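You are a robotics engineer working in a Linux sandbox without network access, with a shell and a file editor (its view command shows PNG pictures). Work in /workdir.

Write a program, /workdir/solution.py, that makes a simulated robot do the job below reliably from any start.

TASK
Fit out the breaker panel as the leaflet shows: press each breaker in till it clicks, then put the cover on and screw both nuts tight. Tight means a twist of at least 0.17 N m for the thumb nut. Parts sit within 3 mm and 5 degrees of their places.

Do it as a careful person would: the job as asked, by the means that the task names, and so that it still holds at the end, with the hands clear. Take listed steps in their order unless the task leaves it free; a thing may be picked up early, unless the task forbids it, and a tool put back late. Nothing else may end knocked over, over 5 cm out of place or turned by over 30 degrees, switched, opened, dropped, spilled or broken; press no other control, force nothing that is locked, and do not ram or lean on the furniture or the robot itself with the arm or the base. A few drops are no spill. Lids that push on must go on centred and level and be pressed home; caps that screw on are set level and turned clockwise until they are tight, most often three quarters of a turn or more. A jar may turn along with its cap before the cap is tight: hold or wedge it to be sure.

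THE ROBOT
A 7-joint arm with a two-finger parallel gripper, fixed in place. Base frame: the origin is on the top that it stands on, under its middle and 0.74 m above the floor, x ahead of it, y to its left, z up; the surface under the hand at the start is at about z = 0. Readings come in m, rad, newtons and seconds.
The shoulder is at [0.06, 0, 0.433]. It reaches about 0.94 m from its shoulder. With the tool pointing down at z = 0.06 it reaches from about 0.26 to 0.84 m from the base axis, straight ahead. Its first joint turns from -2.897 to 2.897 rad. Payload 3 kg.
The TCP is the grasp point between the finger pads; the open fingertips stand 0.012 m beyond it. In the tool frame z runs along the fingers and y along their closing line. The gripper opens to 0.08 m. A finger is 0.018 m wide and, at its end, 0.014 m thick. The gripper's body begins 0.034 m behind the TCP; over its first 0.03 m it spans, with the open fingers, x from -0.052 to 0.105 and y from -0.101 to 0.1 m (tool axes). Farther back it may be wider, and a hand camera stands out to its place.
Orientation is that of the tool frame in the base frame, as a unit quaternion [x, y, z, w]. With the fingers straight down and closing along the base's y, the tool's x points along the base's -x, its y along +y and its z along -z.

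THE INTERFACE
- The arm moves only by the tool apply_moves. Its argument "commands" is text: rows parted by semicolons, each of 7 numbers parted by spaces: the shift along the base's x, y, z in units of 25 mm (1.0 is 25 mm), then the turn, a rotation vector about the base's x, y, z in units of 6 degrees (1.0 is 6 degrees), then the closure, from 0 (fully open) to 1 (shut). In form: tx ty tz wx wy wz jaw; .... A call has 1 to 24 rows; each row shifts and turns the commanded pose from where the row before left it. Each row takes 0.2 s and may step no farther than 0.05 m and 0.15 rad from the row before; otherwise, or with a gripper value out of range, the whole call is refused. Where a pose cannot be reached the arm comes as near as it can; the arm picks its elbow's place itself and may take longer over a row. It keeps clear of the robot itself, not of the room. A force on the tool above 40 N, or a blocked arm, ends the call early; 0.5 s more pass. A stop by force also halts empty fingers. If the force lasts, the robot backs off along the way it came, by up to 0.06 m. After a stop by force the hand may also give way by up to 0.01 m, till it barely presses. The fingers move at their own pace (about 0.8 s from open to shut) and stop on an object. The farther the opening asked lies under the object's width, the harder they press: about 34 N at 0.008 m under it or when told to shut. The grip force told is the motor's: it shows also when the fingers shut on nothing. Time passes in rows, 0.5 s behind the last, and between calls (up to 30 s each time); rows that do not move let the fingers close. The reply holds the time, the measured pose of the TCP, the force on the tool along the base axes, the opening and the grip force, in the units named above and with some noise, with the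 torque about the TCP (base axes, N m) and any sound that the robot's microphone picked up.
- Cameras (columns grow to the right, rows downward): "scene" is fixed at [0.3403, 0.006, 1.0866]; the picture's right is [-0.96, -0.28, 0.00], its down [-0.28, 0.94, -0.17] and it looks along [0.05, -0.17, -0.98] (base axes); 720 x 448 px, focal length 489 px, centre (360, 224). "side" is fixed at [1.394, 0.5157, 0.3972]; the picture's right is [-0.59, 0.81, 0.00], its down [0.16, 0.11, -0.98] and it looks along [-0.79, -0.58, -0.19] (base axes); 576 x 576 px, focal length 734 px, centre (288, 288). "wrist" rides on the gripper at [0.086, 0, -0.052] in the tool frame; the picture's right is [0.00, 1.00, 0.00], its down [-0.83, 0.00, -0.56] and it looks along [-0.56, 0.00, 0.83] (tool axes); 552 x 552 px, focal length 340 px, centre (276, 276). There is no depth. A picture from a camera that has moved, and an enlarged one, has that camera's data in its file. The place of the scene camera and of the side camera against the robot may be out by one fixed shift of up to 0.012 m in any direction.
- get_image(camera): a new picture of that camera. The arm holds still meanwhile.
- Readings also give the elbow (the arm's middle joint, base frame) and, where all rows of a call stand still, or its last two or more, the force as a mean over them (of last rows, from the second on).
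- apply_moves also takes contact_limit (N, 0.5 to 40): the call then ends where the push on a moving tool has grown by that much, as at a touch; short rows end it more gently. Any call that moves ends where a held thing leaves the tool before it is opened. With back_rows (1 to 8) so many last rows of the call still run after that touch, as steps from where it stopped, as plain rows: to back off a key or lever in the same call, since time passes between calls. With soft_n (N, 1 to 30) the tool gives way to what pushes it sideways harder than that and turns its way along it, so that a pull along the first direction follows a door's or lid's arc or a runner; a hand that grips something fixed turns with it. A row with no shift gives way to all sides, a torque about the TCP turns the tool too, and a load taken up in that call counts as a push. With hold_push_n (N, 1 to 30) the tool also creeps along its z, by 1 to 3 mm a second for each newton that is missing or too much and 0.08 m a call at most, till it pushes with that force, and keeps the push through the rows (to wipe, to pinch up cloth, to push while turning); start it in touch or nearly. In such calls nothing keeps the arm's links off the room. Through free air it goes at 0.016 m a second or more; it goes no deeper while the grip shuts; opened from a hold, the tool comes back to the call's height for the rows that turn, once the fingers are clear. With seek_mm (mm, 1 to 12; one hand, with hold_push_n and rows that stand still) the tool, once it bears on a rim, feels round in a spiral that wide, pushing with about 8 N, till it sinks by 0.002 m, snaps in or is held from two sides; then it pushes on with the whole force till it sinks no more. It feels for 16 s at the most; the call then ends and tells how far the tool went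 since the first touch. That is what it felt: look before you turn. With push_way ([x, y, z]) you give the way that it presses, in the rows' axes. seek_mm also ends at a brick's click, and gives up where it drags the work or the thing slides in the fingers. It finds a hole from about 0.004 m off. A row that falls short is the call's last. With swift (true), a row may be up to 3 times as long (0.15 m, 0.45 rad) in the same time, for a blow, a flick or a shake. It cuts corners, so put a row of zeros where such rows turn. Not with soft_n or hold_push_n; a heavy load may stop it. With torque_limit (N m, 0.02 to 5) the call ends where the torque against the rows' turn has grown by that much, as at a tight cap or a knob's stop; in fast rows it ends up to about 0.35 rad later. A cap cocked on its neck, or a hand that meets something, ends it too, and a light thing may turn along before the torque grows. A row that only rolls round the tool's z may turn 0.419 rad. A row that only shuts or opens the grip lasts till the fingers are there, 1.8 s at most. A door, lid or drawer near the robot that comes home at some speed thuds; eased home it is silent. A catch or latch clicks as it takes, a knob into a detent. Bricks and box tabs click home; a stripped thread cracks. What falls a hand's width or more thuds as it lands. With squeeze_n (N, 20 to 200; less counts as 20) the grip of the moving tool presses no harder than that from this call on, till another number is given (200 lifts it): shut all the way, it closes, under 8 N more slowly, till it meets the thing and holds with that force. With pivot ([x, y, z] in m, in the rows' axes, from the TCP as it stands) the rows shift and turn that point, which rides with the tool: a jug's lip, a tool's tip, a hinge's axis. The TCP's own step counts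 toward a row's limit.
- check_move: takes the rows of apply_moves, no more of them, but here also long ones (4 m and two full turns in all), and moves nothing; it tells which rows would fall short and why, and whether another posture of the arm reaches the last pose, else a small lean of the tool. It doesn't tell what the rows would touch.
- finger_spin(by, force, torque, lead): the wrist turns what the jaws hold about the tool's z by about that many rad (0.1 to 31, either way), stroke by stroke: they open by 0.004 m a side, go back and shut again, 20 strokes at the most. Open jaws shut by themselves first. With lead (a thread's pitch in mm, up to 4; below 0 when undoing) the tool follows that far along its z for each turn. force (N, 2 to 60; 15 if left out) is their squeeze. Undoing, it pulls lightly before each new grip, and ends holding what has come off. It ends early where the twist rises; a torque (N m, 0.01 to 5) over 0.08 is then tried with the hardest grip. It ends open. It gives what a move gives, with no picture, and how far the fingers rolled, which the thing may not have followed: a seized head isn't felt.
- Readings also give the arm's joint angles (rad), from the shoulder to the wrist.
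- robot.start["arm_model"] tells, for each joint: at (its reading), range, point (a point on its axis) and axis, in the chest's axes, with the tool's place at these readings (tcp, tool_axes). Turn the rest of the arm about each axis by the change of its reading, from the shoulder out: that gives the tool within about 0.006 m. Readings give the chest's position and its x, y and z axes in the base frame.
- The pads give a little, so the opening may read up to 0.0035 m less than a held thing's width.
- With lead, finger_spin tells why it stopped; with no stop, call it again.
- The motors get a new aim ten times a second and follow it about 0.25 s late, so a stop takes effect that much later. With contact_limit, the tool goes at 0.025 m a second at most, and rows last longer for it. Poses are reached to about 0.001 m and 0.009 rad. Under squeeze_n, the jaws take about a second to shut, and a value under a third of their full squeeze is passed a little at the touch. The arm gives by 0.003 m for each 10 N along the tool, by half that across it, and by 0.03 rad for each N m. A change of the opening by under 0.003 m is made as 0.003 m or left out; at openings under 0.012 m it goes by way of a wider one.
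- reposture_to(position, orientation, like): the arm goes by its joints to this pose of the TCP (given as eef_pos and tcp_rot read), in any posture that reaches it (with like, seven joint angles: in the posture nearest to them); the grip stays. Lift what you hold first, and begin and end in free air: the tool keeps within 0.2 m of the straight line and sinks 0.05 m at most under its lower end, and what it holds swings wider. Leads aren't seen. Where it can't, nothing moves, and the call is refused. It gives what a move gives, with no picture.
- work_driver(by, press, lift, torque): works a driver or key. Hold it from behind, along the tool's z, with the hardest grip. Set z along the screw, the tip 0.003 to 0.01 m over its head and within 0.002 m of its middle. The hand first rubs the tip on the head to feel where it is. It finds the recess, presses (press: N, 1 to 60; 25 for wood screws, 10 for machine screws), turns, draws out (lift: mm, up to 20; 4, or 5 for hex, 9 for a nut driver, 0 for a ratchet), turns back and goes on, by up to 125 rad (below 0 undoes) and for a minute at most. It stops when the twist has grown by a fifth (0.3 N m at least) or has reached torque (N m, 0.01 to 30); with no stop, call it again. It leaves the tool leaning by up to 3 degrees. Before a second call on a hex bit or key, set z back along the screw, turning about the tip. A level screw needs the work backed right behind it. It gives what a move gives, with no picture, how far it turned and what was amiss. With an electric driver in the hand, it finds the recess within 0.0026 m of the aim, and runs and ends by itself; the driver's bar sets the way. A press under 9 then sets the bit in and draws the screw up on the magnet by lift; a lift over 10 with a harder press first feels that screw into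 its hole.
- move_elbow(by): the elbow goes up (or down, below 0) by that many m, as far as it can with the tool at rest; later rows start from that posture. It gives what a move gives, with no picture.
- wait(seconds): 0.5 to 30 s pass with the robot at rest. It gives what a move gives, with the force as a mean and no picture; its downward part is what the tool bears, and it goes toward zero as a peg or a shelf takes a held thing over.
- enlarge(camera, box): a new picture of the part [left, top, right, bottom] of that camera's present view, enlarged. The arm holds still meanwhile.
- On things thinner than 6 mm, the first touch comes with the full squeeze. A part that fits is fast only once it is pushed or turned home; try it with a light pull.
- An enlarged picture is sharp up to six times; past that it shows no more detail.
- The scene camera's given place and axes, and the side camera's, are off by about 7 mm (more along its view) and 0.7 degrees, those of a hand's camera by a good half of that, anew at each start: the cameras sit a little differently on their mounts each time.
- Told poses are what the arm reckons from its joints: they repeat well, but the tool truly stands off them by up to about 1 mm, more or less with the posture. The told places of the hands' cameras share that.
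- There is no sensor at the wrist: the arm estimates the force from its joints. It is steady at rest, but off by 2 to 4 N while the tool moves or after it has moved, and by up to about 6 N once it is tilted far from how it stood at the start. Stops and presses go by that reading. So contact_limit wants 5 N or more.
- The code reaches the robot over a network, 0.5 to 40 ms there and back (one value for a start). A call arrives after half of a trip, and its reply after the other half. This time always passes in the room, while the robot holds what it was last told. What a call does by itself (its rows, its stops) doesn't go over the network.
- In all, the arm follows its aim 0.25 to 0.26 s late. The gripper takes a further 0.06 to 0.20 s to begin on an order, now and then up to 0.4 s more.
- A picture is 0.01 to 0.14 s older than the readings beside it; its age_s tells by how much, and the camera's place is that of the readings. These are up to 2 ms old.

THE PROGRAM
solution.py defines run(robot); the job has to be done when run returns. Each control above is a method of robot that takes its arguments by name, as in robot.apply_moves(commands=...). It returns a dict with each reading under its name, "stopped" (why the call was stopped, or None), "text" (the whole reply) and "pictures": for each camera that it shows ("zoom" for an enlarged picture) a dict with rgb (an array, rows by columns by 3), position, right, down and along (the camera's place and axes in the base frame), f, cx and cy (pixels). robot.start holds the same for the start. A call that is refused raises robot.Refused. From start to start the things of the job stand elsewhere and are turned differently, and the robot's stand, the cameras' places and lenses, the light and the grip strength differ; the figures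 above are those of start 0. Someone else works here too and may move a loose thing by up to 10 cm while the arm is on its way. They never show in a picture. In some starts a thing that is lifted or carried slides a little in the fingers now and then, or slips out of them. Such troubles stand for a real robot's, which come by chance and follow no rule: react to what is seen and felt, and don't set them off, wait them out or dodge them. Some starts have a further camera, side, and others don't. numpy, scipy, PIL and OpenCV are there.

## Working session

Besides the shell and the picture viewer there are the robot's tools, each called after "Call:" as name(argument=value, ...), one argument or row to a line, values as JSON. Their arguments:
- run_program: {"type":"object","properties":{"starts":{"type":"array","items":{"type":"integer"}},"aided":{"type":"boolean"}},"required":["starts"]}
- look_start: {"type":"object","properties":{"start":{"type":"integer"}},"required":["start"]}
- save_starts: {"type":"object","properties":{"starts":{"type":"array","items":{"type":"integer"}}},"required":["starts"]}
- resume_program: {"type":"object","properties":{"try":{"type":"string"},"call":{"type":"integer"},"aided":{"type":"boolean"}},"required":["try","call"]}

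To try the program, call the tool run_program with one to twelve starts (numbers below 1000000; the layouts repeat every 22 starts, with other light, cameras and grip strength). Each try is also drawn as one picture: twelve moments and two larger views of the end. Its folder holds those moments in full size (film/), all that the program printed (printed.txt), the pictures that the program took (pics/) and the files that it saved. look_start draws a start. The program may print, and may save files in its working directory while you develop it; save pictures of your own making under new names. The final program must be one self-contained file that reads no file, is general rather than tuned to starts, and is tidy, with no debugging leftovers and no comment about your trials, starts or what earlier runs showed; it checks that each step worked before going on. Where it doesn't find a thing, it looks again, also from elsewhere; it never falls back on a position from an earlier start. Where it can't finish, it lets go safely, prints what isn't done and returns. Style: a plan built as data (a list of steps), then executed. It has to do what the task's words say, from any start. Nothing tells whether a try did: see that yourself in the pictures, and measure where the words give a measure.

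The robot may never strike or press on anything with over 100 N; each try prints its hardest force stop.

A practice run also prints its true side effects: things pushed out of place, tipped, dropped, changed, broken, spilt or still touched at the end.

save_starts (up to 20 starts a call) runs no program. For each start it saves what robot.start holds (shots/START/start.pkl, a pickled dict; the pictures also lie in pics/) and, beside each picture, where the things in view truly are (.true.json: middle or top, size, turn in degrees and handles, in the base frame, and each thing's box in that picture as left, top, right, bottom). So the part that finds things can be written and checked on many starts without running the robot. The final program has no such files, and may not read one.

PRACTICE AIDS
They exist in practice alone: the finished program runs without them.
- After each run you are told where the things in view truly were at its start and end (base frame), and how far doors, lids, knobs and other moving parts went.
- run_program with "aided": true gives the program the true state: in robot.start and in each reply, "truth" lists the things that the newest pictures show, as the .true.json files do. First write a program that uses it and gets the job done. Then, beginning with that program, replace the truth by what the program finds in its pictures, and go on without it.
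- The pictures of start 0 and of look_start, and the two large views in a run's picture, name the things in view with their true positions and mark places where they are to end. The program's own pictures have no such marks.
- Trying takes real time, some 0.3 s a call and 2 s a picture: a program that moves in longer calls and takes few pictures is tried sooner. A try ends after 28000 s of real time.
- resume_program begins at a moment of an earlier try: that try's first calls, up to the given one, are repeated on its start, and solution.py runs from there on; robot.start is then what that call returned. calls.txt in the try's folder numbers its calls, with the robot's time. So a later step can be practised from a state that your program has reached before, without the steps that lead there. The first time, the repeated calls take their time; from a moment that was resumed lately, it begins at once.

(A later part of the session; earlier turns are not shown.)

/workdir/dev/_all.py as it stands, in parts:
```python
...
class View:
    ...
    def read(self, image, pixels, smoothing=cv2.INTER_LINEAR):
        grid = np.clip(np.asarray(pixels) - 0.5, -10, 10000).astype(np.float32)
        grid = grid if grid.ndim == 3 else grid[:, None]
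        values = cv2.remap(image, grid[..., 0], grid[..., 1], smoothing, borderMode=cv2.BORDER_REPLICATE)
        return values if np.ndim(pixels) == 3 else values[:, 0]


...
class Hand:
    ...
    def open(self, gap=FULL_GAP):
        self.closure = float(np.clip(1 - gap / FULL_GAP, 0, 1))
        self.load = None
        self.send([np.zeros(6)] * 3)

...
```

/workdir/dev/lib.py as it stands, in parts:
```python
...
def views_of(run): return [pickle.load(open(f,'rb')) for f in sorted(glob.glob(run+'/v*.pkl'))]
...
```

```bash
cd /workdir && cat src/l_plan.py dev/rec.py dev/lib.py dev/build.py dev/x_common.py dev/e2.py dev/t_plan.py dev/t_det.py
```

```text
# ---------------------------------------------------------------- choosing grips and places

LIFT = 50 * MM


@dataclass
class Hold:
    """A grip on a part at some pose, with the posture that reaches it."""
    grip: Grip
    pose: np.ndarray
    cost: float
    joints: np.ndarray = None

    @property
    def tool(self):
        return self.pose @ self.grip.pose


def fitting_grips(kind):
    """The grips in which a part goes into its place."""
    if kind == "cover":
        return [grip for grip in grips(kind) if grip.pose[2, 2] < -0.8]
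    if kind == "nut":
        return [grip for grip in grips(kind) if grip.pose[2, 2] < -0.999]
    return [Grip(shift(z=SHOULDER_Z + TIP + 1.5 * MM) @ turn(Z, yaw) @ DOWN, 44 * MM, cost)
            for yaw, cost in ((np.pi, 0), (0, 0.5))]


def righting_grips(kind, rest):
    """The best grips that take a breaker from this way of lying and can stand it upright."""
    best = {}
    for grip in sorted(grips(kind), key=lambda grip: grip.cost):
        if max((rest @ grip.pose)[2, 2], grip.pose[2, 2]) < -0.62 and lowest(rest @ grip.pose, grip.hand)[0] > 3 * MM:
            best.setdefault(tuple(np.sign(grip.pose[:3, 1].round(1))), grip)
    return list(best.values())


def lowest(tools, solids):
    points = np.concatenate([corners(solid) for solid in solids])
    tools = np.reshape(tools, (-1, 4, 4))
    return (tools[:, 2, :3] @ points.T).min(1) + tools[:, 2, 3]


def with_room(holds, obstacles, level):
    """The holds that leave the hand clear, there and on its ways in and out, dearer the tighter they are."""
    clear = []
    for width in {hold.grip.width for hold in holds}:
        group = [hold for hold in holds if hold.grip.width == width]
        hand, tools = group[0].grip.hand, np.array([hold.tool for hold in group])
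        height = lowest(tools, hand) - level
        room = np.where((height > 2.2 * MM) & (tools[:, 2, 2] < -0.3), FAR, 0)
        for before, after, spare in ((np.eye(4), np.eye(4), 0), (np.eye(4), shift(z=-HOVER), 6 * MM),
                                     (np.eye(4), shift(z=-HOVER / 3), 0), (shift(z=LIFT), np.eye(4), 3 * MM)):
            some = room > 2.5 * MM
            room[some] = np.minimum(room[some], obstacles.clearance(before @ tools[some] @ after, hand) - spare)
        clear += [Hold(hold.grip, hold.pose, hold.cost + 2 * ramp(-gap, -12 * MM, 0) ** 2 + 0.5 * ramp(-low, -5 * MM, -2 * MM))
                  for hold, gap, low in zip(group, room, height) if gap > 2.5 * MM]
    return sorted(clear, key=lambda hold: hold.cost)


def in_reach(arm, holds, obstacles):
    """The holds that the arm reaches, with their postures, dearer the more awkward those are."""
    if not holds:
        return []
    tools = np.array([hold.tool for hold in holds])
    joints, strain = arm.postures(tools, obstacles, 12 * MM)
    for goals in (tools @ shift(z=-HOVER), shift(z=LIFT) @ tools):
        ends, reached = arm.solve(goals, joints, 14, 0)
        strain[~reached | (np.abs(ends - joints).max(1) > 0.7) | (arm.clearance(ends, obstacles) < 15 * MM)] = np.inf
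    return sorted((Hold(hold.grip, hold.pose, hold.cost + extra, posture)
                   for hold, posture, extra in zip(holds, joints, strain) if np.isfinite(extra)), key=lambda hold: hold.cost)


def holds_on(arm, bench, part, choice, *ignored):
    """How the part can be taken where it lies: the best hold for each direction of the hand."""
    holds = [Hold(grip, part.pose, grip.cost) for grip in choice if part.pose[2, :3] @ grip.pose[:3, 2] < -0.55]
    best = {}
    for hold in with_room(holds, bench.obstacles(part, *ignored, table=False), bench.level):
        best.setdefault((hold.grip.width, *hold.grip.pose[:3, 1:3].round(2).flat), hold)
    return in_reach(arm, list(best.values()), bench.obstacles(part, *ignored))


def free_spots(arm, bench, part, shun=None):
    """Roomy places on the table, apart from each other, that the arm reaches with ease."""
    grid = carry(bench.panel, [(x, y, 0.012) for x in np.arange(-0.36, 0.3, 0.015) for y in np.arange(-0.33, 0.2, 0.015)])
    grid = grid[Delaunay(bench.footing).find_simplex(grid[:, :2]) >= 0]
    obstacles = bench.obstacles(part, table=False)
    room = np.minimum(*(obstacles.distances(grid + rise * Z).min(1) for rise in (0, 0.04)))
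    radius = np.linalg.norm(grid[:, :2] - arm.points[0][:2], axis=1)
    cost = 40 * np.maximum(0.14 - room, 0) + 10 * np.maximum(np.abs(radius - 0.5) - 0.08, 0)
    cost += np.linalg.norm(grid - part.middle, axis=1)
    cost[room < (0.04 if part.kind == "nut" else 0.062)] = np.inf
    if shun is not None:
        cost[np.linalg.norm(grid - shun, axis=1) < 0.17] = np.inf
    spots = []
    while len(spots) < 8 and np.isfinite(cost.min()):
        spots.append((shift(*grid[cost.argmin(), :2], bench.level), cost.min()))
        cost[np.linalg.norm(grid - grid[cost.argmin()], axis=1) < 0.05] = np.inf
    return spots


def best_set_down(arm, bench, part, picks, rest, onward, shun=None):
    """The best pair of holds that puts the part down in that rest where one of the onward grips can take it."""
    things, obstacles = bench.obstacles(part, table=False), bench.obstacles(part)
    picks = [pick for pick in picks if (rest @ pick.grip.pose)[2, 2] < -0.3
             and lowest(rest @ pick.grip.pose, pick.grip.hand)[0] > 2.5 * MM][:6]
    if not picks:
        return None
    poses = [(spot @ turn(Z, yaw * DEG) @ rest, cost) for spot, cost in free_spots(arm, bench, part, shun) for yaw in range(0, 360, 20)]
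    takes = with_room([Hold(grip, pose, cost) for pose, cost in poses for grip in onward], things, bench.level)
    takes = list({id(hold.pose): hold for hold in reversed(in_reach(arm, takes[:160], obstacles))}.values())
    pick_of = {id(pick.grip): pick for pick in picks}
    puts = with_room([Hold(pick.grip, take.pose, pick.cost + take.cost + 0.5 * apart(pick.pose, take.pose)[1])
                      for pick in picks for take in takes], things, bench.level)
    for first in range(0, min(len(puts), 450), 150):
        reached = in_reach(arm, puts[first:first + 150], obstacles)
        if reached:
            put = min(reached, key=lambda put: put.cost + 0.15 * np.abs(put.joints - pick_of[id(put.grip)].joints).sum())
            return pick_of[id(put.grip)], put
    return None


def plan_shift(arm, bench, part, shun=None):
    """A pick and a set-down that bring the part nearer to being ready for its place, or None."""
    picks, (upright, *others) = holds_on(arm, bench, part, grips(part.kind)), rests(part.kind)
    plan = best_set_down(arm, bench, part, picks, upright, fitting_grips(part.kind), shun)
    for rest in sorted(others, key=lambda rest: -rest[2, :3] @ part.pose[2, :3])[:3]:
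        plan = plan or best_set_down(arm, bench, part, picks, rest, righting_grips(part.kind, rest), shun)
    return plan


import pickle, time
np.set_printoptions(precision=4,suppress=True,linewidth=200)
_view=Hand.view
_count=[0]
def _rec_view(self,picture):
    v=_view(self,picture)
    _count[0]+=1; v.number=_count[0]
    pickle.dump(dict(picture=dict(picture),pose=self.pose,gap=self.gap,mount=self.mount,joints=self.joints,truth=getattr(self,'_truth',None),load=self.load,bench=getattr(self,'_bench',None) and (self._bench.panel,self._bench.leaflet,[(p.kind,p.pose,p.fitted) for p in self._bench.parts])),open('v%03d.pkl'%_count[0],'wb'))
    return v
Hand.view=_rec_view
class _Spy:
    def __init__(s,robot,hand): s._r=robot; s._h=hand
    def __getattr__(s,n):
        a=getattr(s._r,n)
        if n in('start','Refused'): return a
        def f(**k):
            r=a(**k)
            if 'truth' in r and n in('get_image','enlarge'): s._h._truth=r['truth']
            t=r.get('text','')
            extra=[l for l in t.split('\n') if not l.startswith(('time:','eef_pos','tcp_rot','ft_force','moment','finger_gap','gripper_force','joint angles','elbow','chest','joints allow','mean force','stops so far'))]
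            if n not in('get_image','enlarge','check_move') and (extra or r.get('stopped')): print('   [%s t=%.1f]'%(n,r.get('time',0)),' | '.join(extra),'STOPPED' if r.get('stopped') else '',r.get('ft_force'))
            return r
        return f
_init=Hand.__init__
def _rec_init(self,robot):
    _init(self,robot); self.robot=_Spy(robot,self); globals()['HAND']=self
Hand.__init__=_rec_init
_binit=Bench.__init__
def _rec_binit(self,panel):
    _binit(self,panel)
    if 'HAND' in globals(): HAND._bench=self
Bench.__init__=_rec_binit
_print=print
def print(*a,**k):
    with open('log.txt','a') as f: _print('[%6.1f]'%(HAND.reply['time'] if 'HAND' in globals() else 0),*a,file=f)
    if a and isinstance(a[0],str) and a[0].startswith(('Not done','Done','!')): _print(*a)
import glob,pickle,json,os,time
import numpy as np
np.set_printoptions(precision=3,suppress=True,linewidth=200)
exec(compile(''.join(open(f).read() for f in sorted(glob.glob('/workdir/src/*.py'))),'/workdir/dev/_all.py','exec'))
open('/workdir/dev/_all.py','w').write(''.join(open(f).read() for f in sorted(glob.glob('/workdir/src/*.py'))))
def start(s): return pickle.load(open(f'/workdir/shots/{s}/start.pkl','rb'))
def truth(s):
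    th={}
    for f in glob.glob(f'/workdir/shots/{s}/pics/*.true.json'):
        for t in json.load(open(f))['things']: th.setdefault((t['name'],tuple(t['centre'])),t)
    return list(th.values())
def overlay(view,items,im=None,scale=1):
    if im is None: im=cv2.resize(view.rgb[...,::-1].copy(),None,fx=scale,fy=scale,interpolation=cv2.INTER_CUBIC)
    for shape,pose in items:
        m=match_edges(view,shape,pose,2,())
        if not m: continue
        u=view.project(carry(pose,m[0]))
        for p,q,w in zip(u,m[1],m[3]):
            c=(0,255,0) if w>0.3 and np.linalg.norm(p-q)<1 else (255,0,255)
            cv2.rectangle(im,(int(p[0]*scale),int(p[1]*scale)),(int(p[0]*scale),int(p[1]*scale)+1),c,-1)
    return im
def load(run,n):
    d=pickle.load(open(f'{run}/v{n:03d}.pkl','rb')); return d
def mkview(d,mount=None):
    stubs=[solid+[[-1.5*MM],[1.5*MM]] for solid in fingers(d['gap'])]
    return View(d['picture'],d['mount'] if mount is None else mount,[(d['pose'],stubs)])
def views_of(run): return [pickle.load(open(f,'rb')) for f in sorted(glob.glob(run+'/v*.pkl'))]
SURV={int(r.split('start')[1]):r for r in sorted(glob.glob('/workdir/runs/00[89]_start*'))}
def six(m): return np.r_[m[:3,3]*1000,rotation_vector(m[:3,:3])*1000]
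import sys,glob
src=''.join(open(f).read() for f in sorted(glob.glob('/workdir/src/*.py')) if len(sys.argv)==1 or sys.argv[1]=='rec' or 'z_' not in f)
if len(sys.argv)>1:
    src+='\n\n'+open('/workdir/dev/rec.py').read()
    for f in sys.argv[1:]:
        if f!='rec': src+='\n\n'+open(f).read()
open('/workdir/solution.py','w').write(src.rstrip()+'\n')
compile(src,'solution.py','exec')
def mm(p): return (np.r_[p[:3,3]*1000,rotation_vector(p[:3,:3])/DEG]).round(2)
def posture_for(hand,tool,like):
    return hand.arm.solve(tool,like,30,0)[0][0]
def in_hand(hand,view,part,guess):
    slack=np.array([6*MM,1*MM,6*MM,1.5*DEG,12*DEG,1.5*DEG])
    f=search([view.within(hand.pose)],part.shape,guess,slack,(),(4,2))
    print('in hand %.2f n%d'%(f.support,f.points),mm(inverse(guess)@f.pose))
    return f.pose
def pick(hand,bench,part,hold):
    hand.open(hold.grip.opening)
    hand.travel(posture_for(hand,hold.tool@shift(z=-HOVER),hold.joints),bench.obstacles())
    old=part.pose; observe(hand,bench); print('moved',mm(inverse(old)@part.pose),part.quality,part.seen==bench.pictures)
    tool=part.pose@hold.grip.pose
    s=hand.move(tool,contact_limit=10); print('down',s,mm(inverse(tool)@hand.pose),hand.force)
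    hand.settle(tool); print('settled',mm(inverse(tool)@hand.pose))
    hand.shut(); print('gap',hand.gap,hand.reply['gripper_force'],hand.force,mm(inverse(tool)@hand.pose))
    guess=inverse(hand.pose)@part.pose
    s=hand.move(shift(z=LIFT)@tool,stride=8*MM); print('lifted',s,hand.gap,hand.force)
    hand.load=(in_hand(hand,hand.look(),part,guess),part.shape.hull)
def put(hand,bench,part,hold):
    hand.travel(posture_for(hand,shift(z=LIFT)@hold.tool,hold.joints),bench.obstacles(part))
    held=in_hand(hand,hand.look(),part,hand.load[0])
    tool=hold.pose@inverse(held)
    hand.move(shift(z=8*MM)@tool); hand.settle(shift(z=8*MM)@tool); print('above',hand.force)
    s=hand.move(shift(z=-3*MM)@tool,stride=1.5*MM,contact_limit=6); print('touch',s,(hand.pose-tool)[:3,3]*1000,hand.force)
    part.pose=hold.pose
    hand.open(hold.grip.opening)
    hand.move(hand.pose@shift(z=-HOVER))
    observe(hand,bench); print('stands',mm(inverse(hold.pose)@part.pose),part.quality,part.seen==bench.pictures)
def panel_now(hand,bench,view,part,held):
    blinds=[(p.pose,p.shape.solids) for p in bench.parts if p is not part]+[(hand.pose@held,part.shape.solids)]
    f=search([view],PANEL,bench.panel,leeway(3*MM,0.5*DEG,2*MM,0.3*DEG),blinds,(2,))
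    print('panel %.2f n%d'%(f.support,f.points),mm(inverse(bench.panel)@f.pose))
    return f.pose
def ready(hand,bench,part):
    for _ in range(3):
        H=holds_on(hand.arm,bench,part,fitting_grips(part.kind)) if part.pose[2,2]>.9 else []
        if H: return H[0]
        a,c=plan_shift(hand.arm,bench,part)
        print('plan',a.grip.width,a.tool[2,2],c.tool[2,2],a.cost,c.cost)
        pick(hand,bench,part,a); put(hand,bench,part,c)
def run(robot):
    hand=Hand(robot); bench=survey(hand)
    print('missing',bench.missing(),[(p.kind,p.middle,round(p.quality,2)) for p in bench.parts])
    for kind,slot in (('red',0.5),('green',2)):
        part=min(bench.loose(kind),key=lambda p:-p.pose[2,2]+np.linalg.norm(p.middle))
        hold=ready(hand,bench,part)
        pick(hand,bench,part,hold)
        seat=shift((slot-3.5)*PITCH,0,TRAY_Z)
        held=hand.load[0]
        tool=bench.panel@seat@inverse(held)
        q,st=hand.arm.postures(tool,bench.obstacles(part))
        hand.travel(posture_for(hand,shift(z=0.095)@tool,q[0]),bench.obstacles(part))
        for rise,bias in ((0.018,0.6*MM),(0.012,0)):
            view=hand.look(); held=in_hand(hand,view,part,held); panel=panel_now(hand,bench,view,part,held)
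            tool=panel@seat@inverse(held)
            g=panel@seat@shift(bias,0,rise)@inverse(held)
            hand.settle(shift(z=hand.pose[2,3]-g[2,3])@g); print('aligned',mm(inverse(g)@hand.pose))
            s=hand.move(g,contact_limit=8); print('lowered',s,mm(inverse(g)@hand.pose),hand.force)
            hand.settle(g); print('settled',mm(inverse(g)@hand.pose),hand.force)
        for k in range(26):
            s=hand.send([np.array([0,0,-1*MM,0,0,0]),np.zeros(6),np.zeros(6)])
            print(k,s,mm(inverse(tool)@hand.pose),hand.force,hand.reply['moment'],hand.gap)
            if s or hand.force[2]>33: break
        view=hand.look(); held=in_hand(hand,view,part,held); panel=panel_now(hand,bench,view,part,held)
        print('seated',mm(inverse(panel@seat)@hand.pose@held))
        hand.move(tool)
        hand.open(58*MM); hand.move(shift(z=HOVER)@hand.pose); part.pose=bench.panel@seat; part.fitted=True; hand.look()
exec(open('/workdir/dev/lib.py').read())
import sys
W=pickle.load(open('dev/worlds.pkl','rb'))
def lean(h): return np.degrees(np.arccos(min(1,-h.tool[2,2])))
for s in map(int,sys.argv[1:]):
    pan,leaf,parts=W[s]; b=Bench(pan); b.leaflet=leaf; b.parts=[Part(k,p) for k,p in parts]; arm=Arm(start(s))
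    b.footing+=[p.middle[:2] for p in b.parts]+list(carry(pan,corners(PANEL.hull[4]))[:,:2])+[leaf[:2,3]]
    print('start',s)
    for kind in ('red','green','blue','green','yellow','blue','cover','nut','nut'):
        L=b.loose(kind)
        if not L: continue
        part=L[0]; t0=time.time(); txt='%-6s (%.2f,%.2f) r%.2f up%s:'%(kind,*carry(inverse(pan),part.middle)[:2],np.linalg.norm(part.middle[:2]-[.06,0]),'xyz'[np.abs(part.pose[2,:3]).argmax()])
        for _ in range(4):
            up=part.pose[2,2]>.9
            H=holds_on(arm,b,part,fitting_grips(kind)) if up else []
            if H: txt+=' FIT c%.1f w%d l%d'%(H[0].cost,H[0].grip.width*1000,lean(H[0])); break
            pl=plan_shift(arm,b,part) if kind!='cover' else None
            if not pl: txt+=' STUCK'; break
            a,c=pl; part.pose=c.pose
            txt+=' [w%d l%d c%.1f -> up%s l%d c%.1f (%.2f,%.2f) dq%.1f]'%(a.grip.width*1000,lean(a),a.cost,'xyz'[np.abs(part.pose[2,:3]).argmax()],lean(c),c.cost,*carry(inverse(pan),part.middle)[:2],np.abs(a.joints-c.joints).max())
        b.parts.remove(part)
        print('  ',txt,'%.1fs'%(time.time()-t0))
exec(open('/workdir/dev/lib.py').read())
import sys
C=pickle.load(open('dev/cal.pkl','rb')); W={}
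def fakezoom(v,point,size):
    half=np.clip(size/2*v.scale(point),46,276); mid=np.clip(v.project(point),half,v.size-half); k=276/half
    M=np.array([[k,0,-(mid[0]-half)*k+(k-1)/2],[0,k,-(mid[1]-half)*k+(k-1)/2]])
    rgb=cv2.warpAffine(v.rgb,M,(552,552),flags=cv2.INTER_CUBIC)
    c=(v.centre-(mid-half))*k
    return v
for s in map(int,sys.argv[1:]):
    D=[d for d in views_of(SURV[s]) if d['bench']]; m,pan=C[s]
    V=[mkview(d,m) for d in D]; t0=time.time()
    T={(t['name'],tuple(t['centre'])):t for d in D for t in d['truth']}.values()
    L=find_leaflet(V[:5],pan); tl=time.time()-t0
    b=Bench(pan); b.leaflet=L.pose; b.cast=colour_cast(V[:4],pan)
    for i in (4,8,7,6,5):
        v=V[i]; b.take_in(v,lambda p,z:v)
    out=[]
    for p in b.parts:
        e=min([np.linalg.norm(p.middle-t['centre']) for t in T if t['name'].startswith(p.kind+' ') and 'breaker' in t['name'] or t['name'] in('thumb '+p.kind,'panel '+p.kind)])
        out.append('%s%s %.2f/%.0f'%('!' if e>.006 else '',p.kind[0],p.quality,e*1000))
    lt=[np.linalg.norm(carry(L.pose,(0,.1515,0))+0.022*carry(inverse(np.eye(4)),pan[:3,1])-t['centre']) for t in T if 'leaflet' in t['name']]
    print('start',s,'%.1f/%.1fs'%(tl,time.time()-t0),'leaf %.2f'%L.support,np.round(lt,3),'missing',b.missing(),', '.join(out))
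    W[s]=(pan,L.pose,[(p.kind,p.pose) for p in b.parts])
pickle.dump(W,open('dev/worlds.pkl','wb'))
```

View /workdir/start0/pics/000_scene.png

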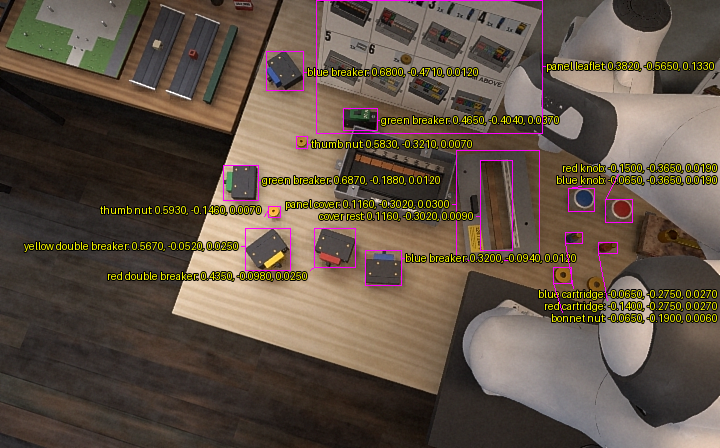

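```bash
cd /workdir && cat dev/e3.py && tail -n 62 runs/011_start14/log.txt | cut -c1-170; ls runs/010_start14; cat runs/010_start14/log.txt | cut -c1-250
```

```text
def run(robot):
    hand=Hand(robot); fx=Obstacles([(np.eye(4),FIXTURES)])
    g=shift(0.42,-0.2,0.2)@DOWN
    q,s=hand.arm.postures(g,fx); hand.travel(q[0],fx)
    base=hand.pose.copy(); q0=hand.joints.copy(); cmd=np.zeros(6)
    def st(step,n=1,still=0,tag=''):
        nonlocal cmd
        step=np.array(step,float); cmd=cmd+step*n
        hand.send([step*np.r_[MM,MM,MM,DEG,DEG,DEG]]*n+[np.zeros(6)]*still)
        o=offset(base,hand.pose)/np.r_[MM,MM,MM,DEG,DEG,DEG]
        print(tag,cmd.round(1),'err',(o-cmd).round(2),'dq',((hand.joints-q0)*1000).round().astype(int))
    st([0]*6); st([0]*6,3)
    for k in range(8): st([0.3,0,0,0,0,0])
    for k in range(8): st([-0.3,0,0,0,0,0])
    for k in range(6): st([0,0.3,0,0,0,0])
    for k in range(6): st([0,0,0,0.2,0,0])
    for k in range(4): st([0,0,0,0,0,0.3])
    st([0]*6,10,tag='rest')
    for k in range(3):
        st([0,0,5,0,0,0],4); st([0,0,-5,0,0,0],4)
    for k in range(2):
        st([5,0,0,0,0,0],4); st([-5,0,0,0,0,0],4); st([0,5,0,0,0,0],4); st([0,-5,0,0,0,0],4)
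[   5.0]  [0. 0. 0. 0. 0. 0.] err [ 0.6   0.4  -0.2   0.   -0.11  0.11] dq [ 0  0  2  0  4  0 -2]
[   6.1]  [0. 0. 0. 0. 0. 0.] err [ 0.5   0.4  -0.2   0.   -0.11  0.11] dq [ 0  0  2  0  4  0 -2]
[   6.8]  [0.3 0.  0.  0.  0.  0. ] err [ 0.2   0.4  -0.2   0.   -0.11  0.11] dq [ 0  0  2  0  4  0 -2]
[   7.5]  [0.6 0.  0.  0.  0.  0. ] err [-0.1   0.4  -0.2   0.   -0.11  0.11] dq [ 0  0  2  0  4  0 -2]
[   8.2]  [0.9 0.  0.  0.  0.  0. ] err [ 0.4   1.2  -0.2   0.   -0.11  0.11] dq [ 1  2  3 -2  2  1  2]
[   8.9]  [1.2 0.  0.  0.  0.  0. ] err [ 0.7   0.4  -0.4   0.   -0.11  0.11] dq [ 0  4  2 -5  4  1  0]
[   9.6]  [1.5 0.  0.  0.  0.  0. ] err [ 0.3   0.5  -0.4   0.   -0.11  0.11] dq [ 0  4  2 -4  2  1  0]
[  10.3]  [1.8 0.  0.  0.  0.  0. ] err [ 0.    0.4  -0.4   0.   -0.11  0.11] dq [ 0  4  2 -4  2  1  0]
[  11.1]  [2.1 0.  0.  0.  0.  0. ] err [ 0.7   1.   -0.6   0.   -0.11  0.11] dq [ 1  4  3 -5  2  1  3]
[  11.8]  [2.4 0.  0.  0.  0.  0. ] err [ 0.3   1.   -0.7   0.   -0.11  0.11] dq [ 1  4  3 -5  2  1  2]
[  12.5]  [2.1 0.  0.  0.  0.  0. ] err [ 0.6   1.   -0.6   0.   -0.11  0.11] dq [ 1  4  3 -5  2  1  2]
[  13.2]  [1.8 0.  0.  0.  0.  0. ] err [ 0.9   1.   -0.6   0.   -0.11  0.11] dq [ 1  4  3 -5  2  1  2]
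[  13.9]  [1.5 0.  0.  0.  0.  0. ] err [ 0.5   0.2  -0.6   0.   -0.11  0.11] dq [ 0  4  2 -4  4  1  0]
[  14.6]  [1.2 0.  0.  0.  0.  0. ] err [ 0.8   0.2  -0.6   0.   -0.11  0.11] dq [ 0  4  2 -4  2  1  0]
[  15.3]  [0.9 0.  0.  0.  0.  0. ] err [ 1.1   0.2  -0.6   0.   -0.11  0.11] dq [ 0  4  2 -4  4  1  0]
[  16.0]  [0.6 0.  0.  0.  0.  0. ] err [ 0.6   1.2  -0.6   0.   -0.11  0.11] dq [1 2 3 0 4 0 0]
[  16.7]  [0.3 0.  0.  0.  0.  0. ] err [ 1.    1.1  -0.5   0.   -0.11  0.11] dq [ 1  2  3 -2  4  0  0]
[  17.4]  [-0.  0.  0.  0.  0.  0.] err [ 0.6   0.2  -0.6   0.   -0.11  0.11] dq [ 0  2  2  0  4  0 -2]
[  18.2]  [-0.   0.3  0.   0.   0.   0. ] err [ 0.6  -0.1  -0.5   0.   -0.11  0.11] dq [ 0  2  2  0  4  0 -2]
[  18.9]  [-0.   0.6  0.   0.   0.   0. ] err [ 0.5   1.1  -0.7   0.   -0.    0.11] dq [ 1  0  3  2  2 -2  2]
[  19.6]  [-0.   0.9  0.   0.   0.   0. ] err [ 0.5   0.7  -0.6   0.   -0.11  0.11] dq [1 0 3 2 4 0 2]
[  20.3]  [-0.   1.2  0.   0.   0.   0. ] err [ 0.5   0.4  -0.6   0.   -0.11  0.11] dq [1 0 3 2 4 0 2]
[  21.0]  [-0.   1.5  0.   0.   0.   0. ] err [ 0.5   0.1  -0.6   0.   -0.11  0.11] dq [1 0 3 2 4 0 2]
[  21.7]  [-0.   1.8  0.   0.   0.   0. ] err [ 0.5  -0.2  -0.6   0.   -0.11  0.11] dq [1 0 3 2 4 0 2]
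[  22.4]  [-0.   1.8  0.   0.2  0.   0. ] err [ 0.5  -0.2  -0.6  -0.2  -0.11  0.11] dq [1 0 3 2 4 0 2]
[  23.1]  [-0.   1.8  0.   0.4  0.   0. ] err [ 0.5  -0.2  -0.6  -0.4  -0.11  0.11] dq [1 0 3 2 4 0 2]
[  23.8]  [-0.   1.8  0.   0.6  0.   0. ] err [ 1.5   0.5  -0.5   0.09 -0.11  0.11] dq [ -4   2  10  -4  31   8 -25]
[  24.5]  [-0.   1.8  0.   0.8  0.   0. ] err [ 1.4   0.6  -0.6  -0.11 -0.11  0.11] dq [ -4   2  10  -4  31   8 -23]
[  25.2]  [-0.   1.8  0.   1.   0.   0. ] err [ 1.4   0.5  -0.6  -0.31 -0.11  0.11] dq [ -4   2  10  -4  31   8 -23]
[  26.0]  [-0.   1.8  0.   1.2  0.   0. ] err [ 0.8   1.2  -0.5   0.18 -0.11  0.11] dq [-11   2  17  -4  61  15 -51]
[  26.7]  [-0.   1.8  0.   1.2  0.   0.3] err [ 0.7   1.   -0.5   0.18 -0.11 -0.19] dq [-11   0  17  -4  59  15 -49]
[  27.4]  [-0.   1.8  0.   1.2  0.   0.6] err [ 0.7   1.   -0.5   0.18 -0.11 -0.03] dq [-11   2  17  -4  59  15 -58]
[  28.1]  [-0.   1.8  0.   1.2  0.   0.9] err [ 0.7   1.   -0.6   0.18 -0.11 -0.33] dq [-11   2  17  -4  59  15 -58]
[  28.8]  [-0.   1.8  0.   1.2  0.   1.2] err [ 0.8   1.   -0.6   0.18 -0.11 -0.06] dq [-11   2  19  -5  59  15 -66]
[  31.3] rest [-0.   1.8  0.   1.2  0.   1.2] err [ 0.8   1.   -0.6   0.18 -0.11 -0.06] dq [-11   2  17  -5  59  15 -66]
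[  32.6]  [-0.   1.8 20.   1.2  0.   1.2] err [ 0.6   0.8  -0.    0.18 -0.11 -0.06] dq [-11 -64  17  -2  61  78 -66]
[  33.9]  [-0.   1.8  0.   1.2  0.   1.2] err [ 0.9   0.6   0.3   0.18 -0.11 -0.06] dq [ -9  -2  16  -5  59  19 -66]
[  35.2]  [-0.   1.8 20.   1.2  0.   1.2] err [ 0.5   0.8  -0.3   0.18 -0.11 -0.06] dq [ -7 -64  14  -2  61  78 -66]
[  36.5]  [-0.   1.8  0.   1.2  0.   1.2] err [ 0.6   0.8  -0.1   0.18 -0.11 -0.06] dq [ -6   0  12  -5  61  17 -68]
[  37.9]  [-0.   1.8 20.   1.2  0.   1.2] err [ 0.1   0.8  -0.6   0.18 -0.11 -0.06] dq [ -4 -63  10   0  61  76 -68]
[  39.2]  [-0.   1.8  0.   1.2  0.   1.2] err [ 0.6   0.2   0.2   0.18 -0.11 -0.06] dq [ -2  -2   9  -5  61  19 -70]
[  40.5]  [20.   1.8  0.   1.2  0.   1.2] err [ 0.4   0.8  -0.6   0.18 -0.   -0.06] dq [ 14  37  14 -61  52  36 -40]
[  41.8]  [0.  1.8 0.  1.2 0.  1.2] err [ 0.4   0.   -0.2   0.18 -0.11 -0.06] dq [  0   0   7  -5  63  15 -72]
[  43.1]  [ 0.  21.8  0.   1.2  0.   1.2] err [ 0.4   0.6  -0.5   0.18 -0.11 -0.06] dq [ 26 -19  23  26  63   5 -26]
[  44.4]  [0.  1.8 0.  1.2 0.  1.2] err [ 0.8   0.5   0.2   0.29 -0.11 -0.17] dq [  3  -2   3  -5  63  19 -70]
[  45.7]  [20.   1.8  0.   1.2  0.   1.2] err [ 0.1   1.    0.2   0.18 -0.   -0.06] dq [ 19  35   9 -60  54  38 -42]
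[  47.0]  [0.  1.8 0.  1.2 0.  1.2] err [ 0.6   0.8   0.3   0.18 -0.11 -0.06] dq [  5  -2   2  -4  65  17 -70]
[  48.3]  [ 0.  21.8  0.   1.2  0.   1.2] err [ 0.2   0.4   0.2   0.18 -0.11 -0.06] dq [ 31 -21  19  26  63   7 -28]
[  49.6]  [0.  1.8 0.  1.2 0.  1.2] err [ 0.5   0.6  -0.2   0.29 -0.11 -0.06] dq [  8   0   0  -5  65  19 -72]
calls.txt
film
film.png
log.txt
pics
printed.txt
solution.py
v001.pkl
v002.pkl
v003.pkl
v004.pkl
v005.pkl
v006.pkl
v007.pkl
v008.pkl
v009.pkl
v010.pkl
v011.pkl
v012.pkl
v013.pkl
v014.pkl
v015.pkl
v016.pkl
v017.pkl
v018.pkl
v019.pkl
v020.pkl
v021.pkl
v022.pkl
v023.pkl
v024.pkl
v025.pkl
v026.pkl
v027.pkl
v028.pkl
v029.pkl
v030.pkl
v031.pkl
v032.pkl
v033.pkl
v034.pkl
[  51.3] missing [] [('yellow', array([ 0.2741, -0.1173,  0.0238]), np.float64(0.74)), ('blue', array([ 0.4814, -0.2249,  0.035 ]), np.float64(0.38)), ('nut', array([ 0.5069, -0.3476,  0.0059]), np.float64(0.93)), ('nut', array([ 0.3658, -0.4297,  0.
[  51.3] plan 0.044 -0.6414564236290905 -0.766044443118978 1.3733499354012382 3.0253206369046617
[  61.6] moved [  -1.39    0.32    0.37    0.11    0.11 -180.  ] 0.6044205457628802 True
[  61.6]    [apply_moves t=64.8] stopped in row 12: the force on the tool changed by as much as was asked; the commanded pose now lies on the row's line, as far along as the tool got STOPPED [-0.4, -3.3, -1.3]
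[  64.8] down stopped in row 12: the force on the tool changed by as much as was asked; the commanded pose now lies on the row's line, as far along as the tool got [ -53.91    0.25   -9.96  -86.2     0.24 -102.14] [-0.4 -3.3 -1.3]
[  64.8]    [apply_moves t=66.0] stops so far: 1, the hardest at 58 N | stopped in row 4: the force on the tool passed its limit at 58 N (the readings are from after the stop); the commanded pose is now the measured one STOPPED [0.2, -2.4, -2.2]
[  66.0] settled [-56.18  -6.42  -4.92 -85.82   0.91 -96.3 ]
[  66.0]    [apply_moves t=68.0] stops so far: 1, the hardest at 58 N  [-0.2, -2.1, -3.0]
[  68.0] gap 0.0 27.4 [-0.2 -2.1 -3. ] [-57.1   -6.16  -4.46 -84.66   0.5  -95.96]
[  68.0]    [apply_moves t=68.9] stops so far: 2, the hardest at 58 N | stopped in row 3: the force on the tool passed its limit at 40 N (the readings are from after the stop); the commanded pose is now the measured one STOPPED [-0.5, -1.2, -1.3]
[  68.9] lifted stopped in row 3: the force on the tool passed its limit at 40 N (the readings are from after the stop); the commanded pose is now the measured one 0.0 [-0.5 -1.2 -1.3]
[  68.9] in hand 0.82 n329 [-1.35 -0.87  1.12  0.52 -0.81  2.59]
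[  68.9]    [reposture_to t=71.7] stops so far: 2, the hardest at 58 N  [-0.8, -2.4, -3.0]
[  71.7]    [reposture_to t=73.6] stops so far: 2, the hardest at 58 N  [-0.3, -1.3, -0.5]
[  73.6]    [reposture_to t=75.2] stops so far: 2, the hardest at 58 N  [0.1, 0.0, 0.6]
[  75.2]    [reposture_to t=76.8] stops so far: 2, the hardest at 58 N  [-0.1, 1.5, -1.0]
[  76.8]    [reposture_to t=78.5] stops so far: 2, the hardest at 58 N  [1.9, -0.3, -1.3]
[  78.5] in hand 0.24 n318 [-1.17  1.16 -2.73 -2.65 -2.82  0.36]
[  78.5]    [apply_moves t=84.0] stops so far: 2, the hardest at 58 N  [-0.3, 1.0, 0.8]
[  84.0]    [apply_moves t=85.5] stops so far: 2, the hardest at 58 N  [-0.2, 1.0, -1.0]
[  85.5]    [apply_moves t=86.5] stops so far: 2, the hardest at 58 N  [0.1, -0.2, 0.4]
[  86.5]    [apply_moves t=87.4] stops so far: 2, the hardest at 58 N  [-0.6, 0.0, 0.6]
[  87.4]    [apply_moves t=88.3] stops so far: 2, the hardest at 58 N  [0.4, -0.5, 1.7]
[  88.3]    [apply_moves t=89.2] stops so far: 2, the hardest at 58 N  [-1.1, 0.5, 0.8]
[  89.2] above [-1.1  0.5  0.8]
[  89.2]    [apply_moves t=91.5] stops so far: 2, the hardest at 58 N  [-0.3, -0.5, 0.2]
[  91.5] touch None [-0.3336 -0.1441 -2.602 ] [-0.3 -0.5  0.2]
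[  91.5]    [apply_moves t=93.2] stops so far: 2, the hardest at 58 N  [-0.3, -0.5, 0.0]
[  93.2]    [apply_moves t=95.1] stops so far: 2, the hardest at 58 N  [-0.2, -0.2, 0.9]
[  95.1] stands [0. 0. 0. 0. 0. 0.] 0.6044205457628802 False
[  95.1]    [apply_moves t=99.9] stops so far: 2, the hardest at 58 N  [-0.3, -0.2, 0.8]
[  99.9]    [reposture_to t=102.3] stops so far: 2, the hardest at 58 N  [-0.2, 0.3, 0.9]
[ 102.3]    [reposture_to t=104.6] stops so far: 2, the hardest at 58 N  [0.2, -0.5, 0.9]
[ 104.6]    [reposture_to t=106.9] stops so far: 2, the hardest at 58 N  [0.7, 0.2, -0.1]
[ 106.9]    [reposture_to t=109.1] stops so far: 2, the hardest at 58 N  [1.4, 0.1, 0.5]
[ 109.1] moved [0. 0. 0. 0. 0. 0.] 0.6044205457628802 False
[ 109.1]    [apply_moves t=113.8] stops so far: 2, the hardest at 58 N  [0.2, 1.6, -0.5]
[ 113.8] down None [-0.06  0.04 -0.2  -0.01  0.16 -0.23] [ 0.2  1.6 -0.5]
[ 113.8]    [apply_moves t=114.8] stops so far: 2, the hardest at 58 N  [1.8, 1.3, 1.1]
[ 114.8]    [apply_moves t=115.7] stops so far: 2, the hardest at 58 N  [1.4, 0.6, 0.1]
[ 115.7]    [apply_moves t=116.6] stops so far: 2, the hardest at 58 N  [0.7, 1.6, 0.1]
[ 116.6]    [apply_moves t=117.5] stops so far: 2, the hardest at 58 N  [1.8, -0.3, 0.7]
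[ 117.5] settled [ 0.43  0.12  1.1  -0.01  0.16 -0.23]
[ 117.5]    [apply_moves t=119.4] stops so far: 2, the hardest at 58 N  [0.1, -1.5, 0.7]
[ 119.4] gap 0.0 29.5 [ 0.1 -1.5  0.7] [ 0.38  0.42  1.    0.34 -0.13 -0.23]
[ 119.4]    [apply_moves t=121.5] stops so far: 2, the hardest at 58 N  [2.0, -0.8, 0.2]
[ 121.5] lifted None 0.0 [ 2.  -0.8  0.2]
[ 121.5] in hand 0.29 n298 [-1.96  0.12 -0.73  0.84 -1.18  0.6 ]
[ 121.5]    [reposture_to t=123.9] stops so far: 2, the hardest at 58 N  [1.1, -0.2, 0.1]
[ 123.9]    [reposture_to t=125.9] stops so far: 2, the hardest at 58 N  [0.5, -0.7, -1.5]
[ 125.9] in hand 0.26 n307 [ 2.97  0.5  -1.03  0.42 -1.97 -0.51]
[ 125.9] panel 0.97 n403 [ 0.25 -0.04 -0.19 -0.02  0.04 -0.02]
[ 125.9]    [apply_moves t=127.1] stops so far: 2, the hardest at 58 N  [0.4, 0.9, 1.5]
[ 127.1]    [apply_moves t=128.0] stops so far: 2, the hardest at 58 N  [1.1, 0.5, -0.3]
[ 128.0]    [apply_moves t=128.9] stops so far: 2, the hardest at 58 N  [0.4, -0.9, -0.1]
[ 128.9]    [apply_moves t=129.8] stops so far: 2, the hardest at 58 N  [1.0, -0.4, -0.4]
[ 129.8] aligned [ -4.5    2.   -75.69   0.03  -0.35  -0.33]
[ 129.8]    [apply_moves t=133.5] stops so far: 2, the hardest at 58 N  [0.8, -0.8, 0.4]
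[ 133.5] lowered None [ 0.21 -0.04 -0.56  0.04  0.34  0.25] [ 0.8 -0.8  0.4]
[ 133.5]    [apply_moves t=134.4] stops so far: 2, the hardest at 58 N  [0.7, 0.0, 0.3]
[ 134.4]    [apply_moves t=135.3] stops so far: 2, the hardest at 58 N  [1.4, 0.5, 0.4]
[ 135.3]    [apply_moves t=136.2] stops so far: 2, the hardest at 58 N  [1.3, 0.3, 0.4]
[ 136.2]    [apply_moves t=137.2] stops so far: 2, the hardest at 58 N  [2.0, 0.0, 0.6]
[ 137.2] settled [ 0.23 -0.05 -0.16 -0.3  -0.12  0.25] [2.  0.  0.6]
[ 137.2] in hand 0.32 n310 [ 1.39  1.08 -1.07 -1.05 -1.61 -0.51]
[ 137.2] panel 0.95 n357 [ 0.05 -0.01 -0.12 -0.07  0.08  0.05]
[ 137.2]    [apply_moves t=138.4] stops so far: 2, the hardest at 58 N  [1.3, -0.1, 0.3]
[ 138.4]    [apply_moves t=139.3] stops so far: 2, the hardest at 58 N  [2.2, 0.1, -1.2]
[ 139.3]    [apply_moves t=140.2] stops so far: 2, the hardest at 58 N  [0.9, 0.1, 0.4]
[ 140.2]    [apply_moves t=141.2] stops so far: 2, the hardest at 58 N  [1.5, -0.4, 0.3]
[ 141.2] aligned [ 0.48  0.33 -4.9  -0.01  0.39  0.41]
[ 141.2]    [apply_moves t=142.1] stops so far: 2, the hardest at 58 N  [1.8, 0.9, -0.3]
[ 142.1] lowered None [-0.35 -0.48 -0.71 -0.02 -0.41 -0.05] [ 1.8  0.9 -0.3]
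[ 142.1]    [apply_moves t=143.0] stops so far: 2, the hardest at 58 N  [2.2, 0.5, 0.4]
[ 143.0]    [apply_moves t=143.9] stops so far: 2, the hardest at 58 N  [1.4, 0.4, 1.1]
[ 143.9]    [apply_moves t=144.8] stops so far: 2, the hardest at 58 N  [0.9, -0.2, -0.5]
[ 144.8]    [apply_moves t=145.7] stops so far: 2, the hardest at 58 N  [1.6, 0.4, 0.0]
[ 145.7] settled [-0.64  0.82 -0.29 -0.03  0.16 -0.05] [1.6 0.4 0. ]
[ 145.7]    [apply_moves t=146.8] stops so far: 2, the hardest at 58 N  [2.0, 0.7, 0.8]
[ 146.8] 0 None [ -1.46   0.59 -11.15  -0.03   0.16  -0.05] [2.  0.7 0.8] [-0.11, 0.15, -0.04] 0.0
[ 146.8]    [apply_moves t=147.9] stops so far: 2, the hardest at 58 N  [1.2, 0.0, 1.5]
[ 147.9] 1 None [ -1.29   0.59 -10.37  -0.03   0.16  -0.05] [1.2 0.  1.5] [-0.07, 0.08, -0.05] 0.0
[ 147.9]    [apply_moves t=149.0] stops so far: 2, the hardest at 58 N  [1.5, 0.3, 1.7]
[ 149.0] 2 None [-1.29  0.59 -9.16 -0.03  0.16 -0.05] [1.5 0.3 1.7] [-0.11, 0.16, 0.09] 0.0
[ 149.0]    [apply_moves t=150.2] stops so far: 2, the hardest at 58 N  [1.2, -0.2, 1.1]
[ 150.2] 3 None [-1.21  0.49 -8.27 -0.03  0.16 -0.05] [ 1.2 -0.2  1.1] [-0.05, 0.06, 0.13] 0.0
[ 150.2]    [apply_moves t=151.3] stops so far: 2, the hardest at 58 N  [1.1, 0.3, 0.0]
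[ 151.3] 4 None [-1.02  0.5  -7.18 -0.03  0.16 -0.05] [1.1 0.3 0. ] [-0.09, 0.14, 0.19] 0.0
[ 151.3]    [apply_moves t=152.4] stops so far: 2, the hardest at 58 N  [0.1, -1.0, -0.6]
[ 152.4] 5 None [-0.85  0.5  -6.39 -0.03  0.16 -0.05] [ 0.1 -1.  -0.6] [0.01, -0.08, 0.1] 0.0
[ 152.4]    [apply_moves t=153.5] stops so far: 2, the hardest at 58 N  [0.8, -0.9, -0.5]
[ 153.5] 6 None [-1.07  0.49 -5.37 -0.03  0.16 -0.05] [ 0.8 -0.9 -0.5] [0.0, 0.02, 0.14] 0.0
[ 153.5]    [apply_moves t=154.6] stops so far: 2, the hardest at 58 N  [1.4, -0.3, -0.9]
[ 154.6] 7 None [-0.88  0.5  -4.28 -0.03  0.16 -0.05] [ 1.4 -0.3 -0.9] [-0.06, 0.08, 0.11] 0.0
[ 154.6]    [apply_moves t=155.7] stops so far: 2, the hardest at 58 N  [0.6, 0.8, 0.5]
[ 155.7] 8 None [-0.68  0.6  -3.09 -0.03  0.16 -0.05] [0.6 0.8 0.5] [-0.12, 0.0, 0.06] 0.0
[ 155.7]    [apply_moves t=156.8] stops so far: 2, the hardest at 58 N  [0.6, 0.3, 2.1]
[ 156.8] 9 None [-0.61  0.4  -2.39 -0.03  0.16 -0.05] [0.6 0.3 2.1] [-0.1, 0.11, 0.01] 0.0
[ 156.8]    [apply_moves t=157.9] stops so far: 2, the hardest at 58 N  [1.0, 0.2, 1.9]
[ 157.9] 10 None [-0.71  0.5  -1.18 -0.03  0.16 -0.05] [1.  0.2 1.9] [-0.1, 0.14, 0.02] 0.0
[ 157.9]    [apply_moves t=159.0] stops so far: 2, the hardest at 58 N  [1.7, 0.5, 0.7]
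[ 159.0] 11 None [-0.34  0.4  -0.31 -0.03  0.16 -0.05] [1.7 0.5 0.7] [-0.14, 0.15, 0.11] 0.0
[ 159.0]    [apply_moves t=160.1] stops so far: 2, the hardest at 58 N  [2.5, 0.4, -0.1]
[ 160.1] 12 None [-0.44  0.5   0.8  -0.03  0.16 -0.05] [ 2.5  0.4 -0.1] [-0.23, 0.16, 0.13] 0.0
[ 160.1]    [apply_moves t=161.2] stops so far: 2, the hardest at 58 N  [2.3, -0.1, 0.9]
[ 161.2] 13 None [-0.44  0.5   2.01 -0.03  0.16 -0.05] [ 2.3 -0.1  0.9] [-0.17, 0.16, 0.04] 0.0
[ 161.2]    [apply_moves t=162.3] stops so far: 2, the hardest at 58 N  [1.2, 0.0, 0.3]
[ 162.3] 14 None [-0.26  0.6   2.99 -0.03  0.16 -0.05] [1.2 0.  0.3] [-0.12, -0.05, 0.08] 0.0
[ 162.3]    [apply_moves t=163.5] stops so far: 2, the hardest at 58 N  [1.2, -0.2, 0.3]
[ 163.5] 15 None [-0.28  0.5   3.9  -0.03  0.16 -0.05] [ 1.2 -0.2  0.3] [-0.18, 0.08, 0.11] 0.0
[ 163.5]    [apply_moves t=164.6] stops so far: 2, the hardest at 58 N  [1.5, -0.1, 0.1]
[ 164.6] 16 None [-0.2   0.6   4.9  -0.03  0.16 -0.05] [ 1.5 -0.1  0.1] [-0.01, 0.11, 0.06] 0.0
[ 164.6]    [apply_moves t=165.7] stops so far: 2, the hardest at 58 N  [1.6, -0.8, 1.0]
[ 165.7] 17 None [-0.13  0.41  5.69 -0.03  0.16 -0.05] [ 1.6 -0.8  1. ] [-0.02, 0.08, 0.03] 0.0
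[ 165.7]    [apply_moves t=166.8] stops so far: 2, the hardest at 58 N  [0.9, -0.5, 1.6]
[ 166.8] 18 None [-0.04  0.71  6.79 -0.03  0.16 -0.05] [ 0.9 -0.5  1.6] [-0.04, 0.0, -0.02] 0.0
[ 166.8]    [apply_moves t=167.9] stops so far: 2, the hardest at 58 N  [1.2, -0.4, 0.6]
[ 167.9] 19 None [-0.03  0.61  7.99 -0.03  0.16 -0.05] [ 1.2 -0.4  0.6] [-0.1, 0.18, -0.01] 0.0
[ 167.9]    [apply_moves t=169.0] stops so far: 2, the hardest at 58 N  [0.9, 0.1, -0.3]
[ 169.0] 20 None [-0.15  0.5   9.01 -0.03  0.16 -0.05] [ 0.9  0.1 -0.3] [-0.13, 0.15, 0.03] 0.0
[ 169.0]    [apply_moves t=170.1] stops so far: 2, the hardest at 58 N  [1.3, 0.0, -0.8]
[ 170.1] 21 None [ 0.12  0.51  9.79 -0.03  0.16 -0.05] [ 1.3  0.  -0.8] [-0.12, 0.13, 0.0] 0.0
[ 170.1]    [apply_moves t=171.2] stops so far: 2, the hardest at 58 N  [1.7, 0.4, -0.2]
[ 171.2] 22 None [ 0.33  0.61 11.07 -0.03  0.16 -0.05] [ 1.7  0.4 -0.2] [-0.16, 0.21, 0.04] 0.0
[ 171.2]    [apply_moves t=172.3] stops so far: 2, the hardest at 58 N  [2.9, 0.0, -0.9]
[ 172.3] 23 None [ 1.22 -0.28 12.   -0.03  0.16 -0.05] [ 2.9  0.  -0.9] [-0.09, 0.31, 0.13] 0.0
[ 172.3]    [apply_moves t=173.4] stops so far: 2, the hardest at 58 N  [0.9, -0.1, -0.7]
[ 173.4] 24 None [ 1.01 -0.18 13.02 -0.03  0.16 -0.05] [ 0.9 -0.1 -0.7] [-0.17, 0.12, 0.11] 0.0
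[ 173.4]    [apply_moves t=174.6] stops so far: 2, the hardest at 58 N  [1.5, 0.3, -0.2]
[ 174.6] 25 None [ 1.2  -0.48 14.01 -0.03  0.16 -0.05] [ 1.5  0.3 -0.2] [-0.19, 0.12, 0.06] 0.0
[ 174.6] in hand 0.36 n296 [-6.35  0.16  1.49  0.75  3.16  0.38]
[ 174.6] panel 0.96 n294 [ 0.18  0.07 -0.11 -0.06  0.2  -0.01]
[ 174.6] seated [ -6.31   0.48 -12.79   0.71   2.88   0.49]
[ 174.6]    [apply_moves t=175.8] stops so far: 2, the hardest at 58 N  [1.4, -0.4, 0.3]
[ 175.8]    [apply_moves t=177.5] stops so far: 2, the hardest at 58 N  [1.1, -0.5, -1.5]
[ 177.5]    [apply_moves t=179.4] stops so far: 2, the hardest at 58 N  [1.6, -0.3, -0.4]
```

```bash
cd /workdir && cat > dev/t.py <<'E'
exec(open('/workdir/dev/lib.py').read())
D=views_of('runs/010_start14')
ims=[cv2.resize(d['picture']['rgb'][...,::-1],(368,368),interpolation=cv2.INTER_AREA) for d in D[8:24]]
for k,im in enumerate(ims): cv2.putText(im,str(k+9),(5,20),0,0.7,(0,255,255),2)
cv2.imwrite('v/m.png',np.vstack([np.hstack(ims[i:i+4]) for i in range(0,16,4)]))
E
python3 dev/t.py
```

```text
(no output)
```

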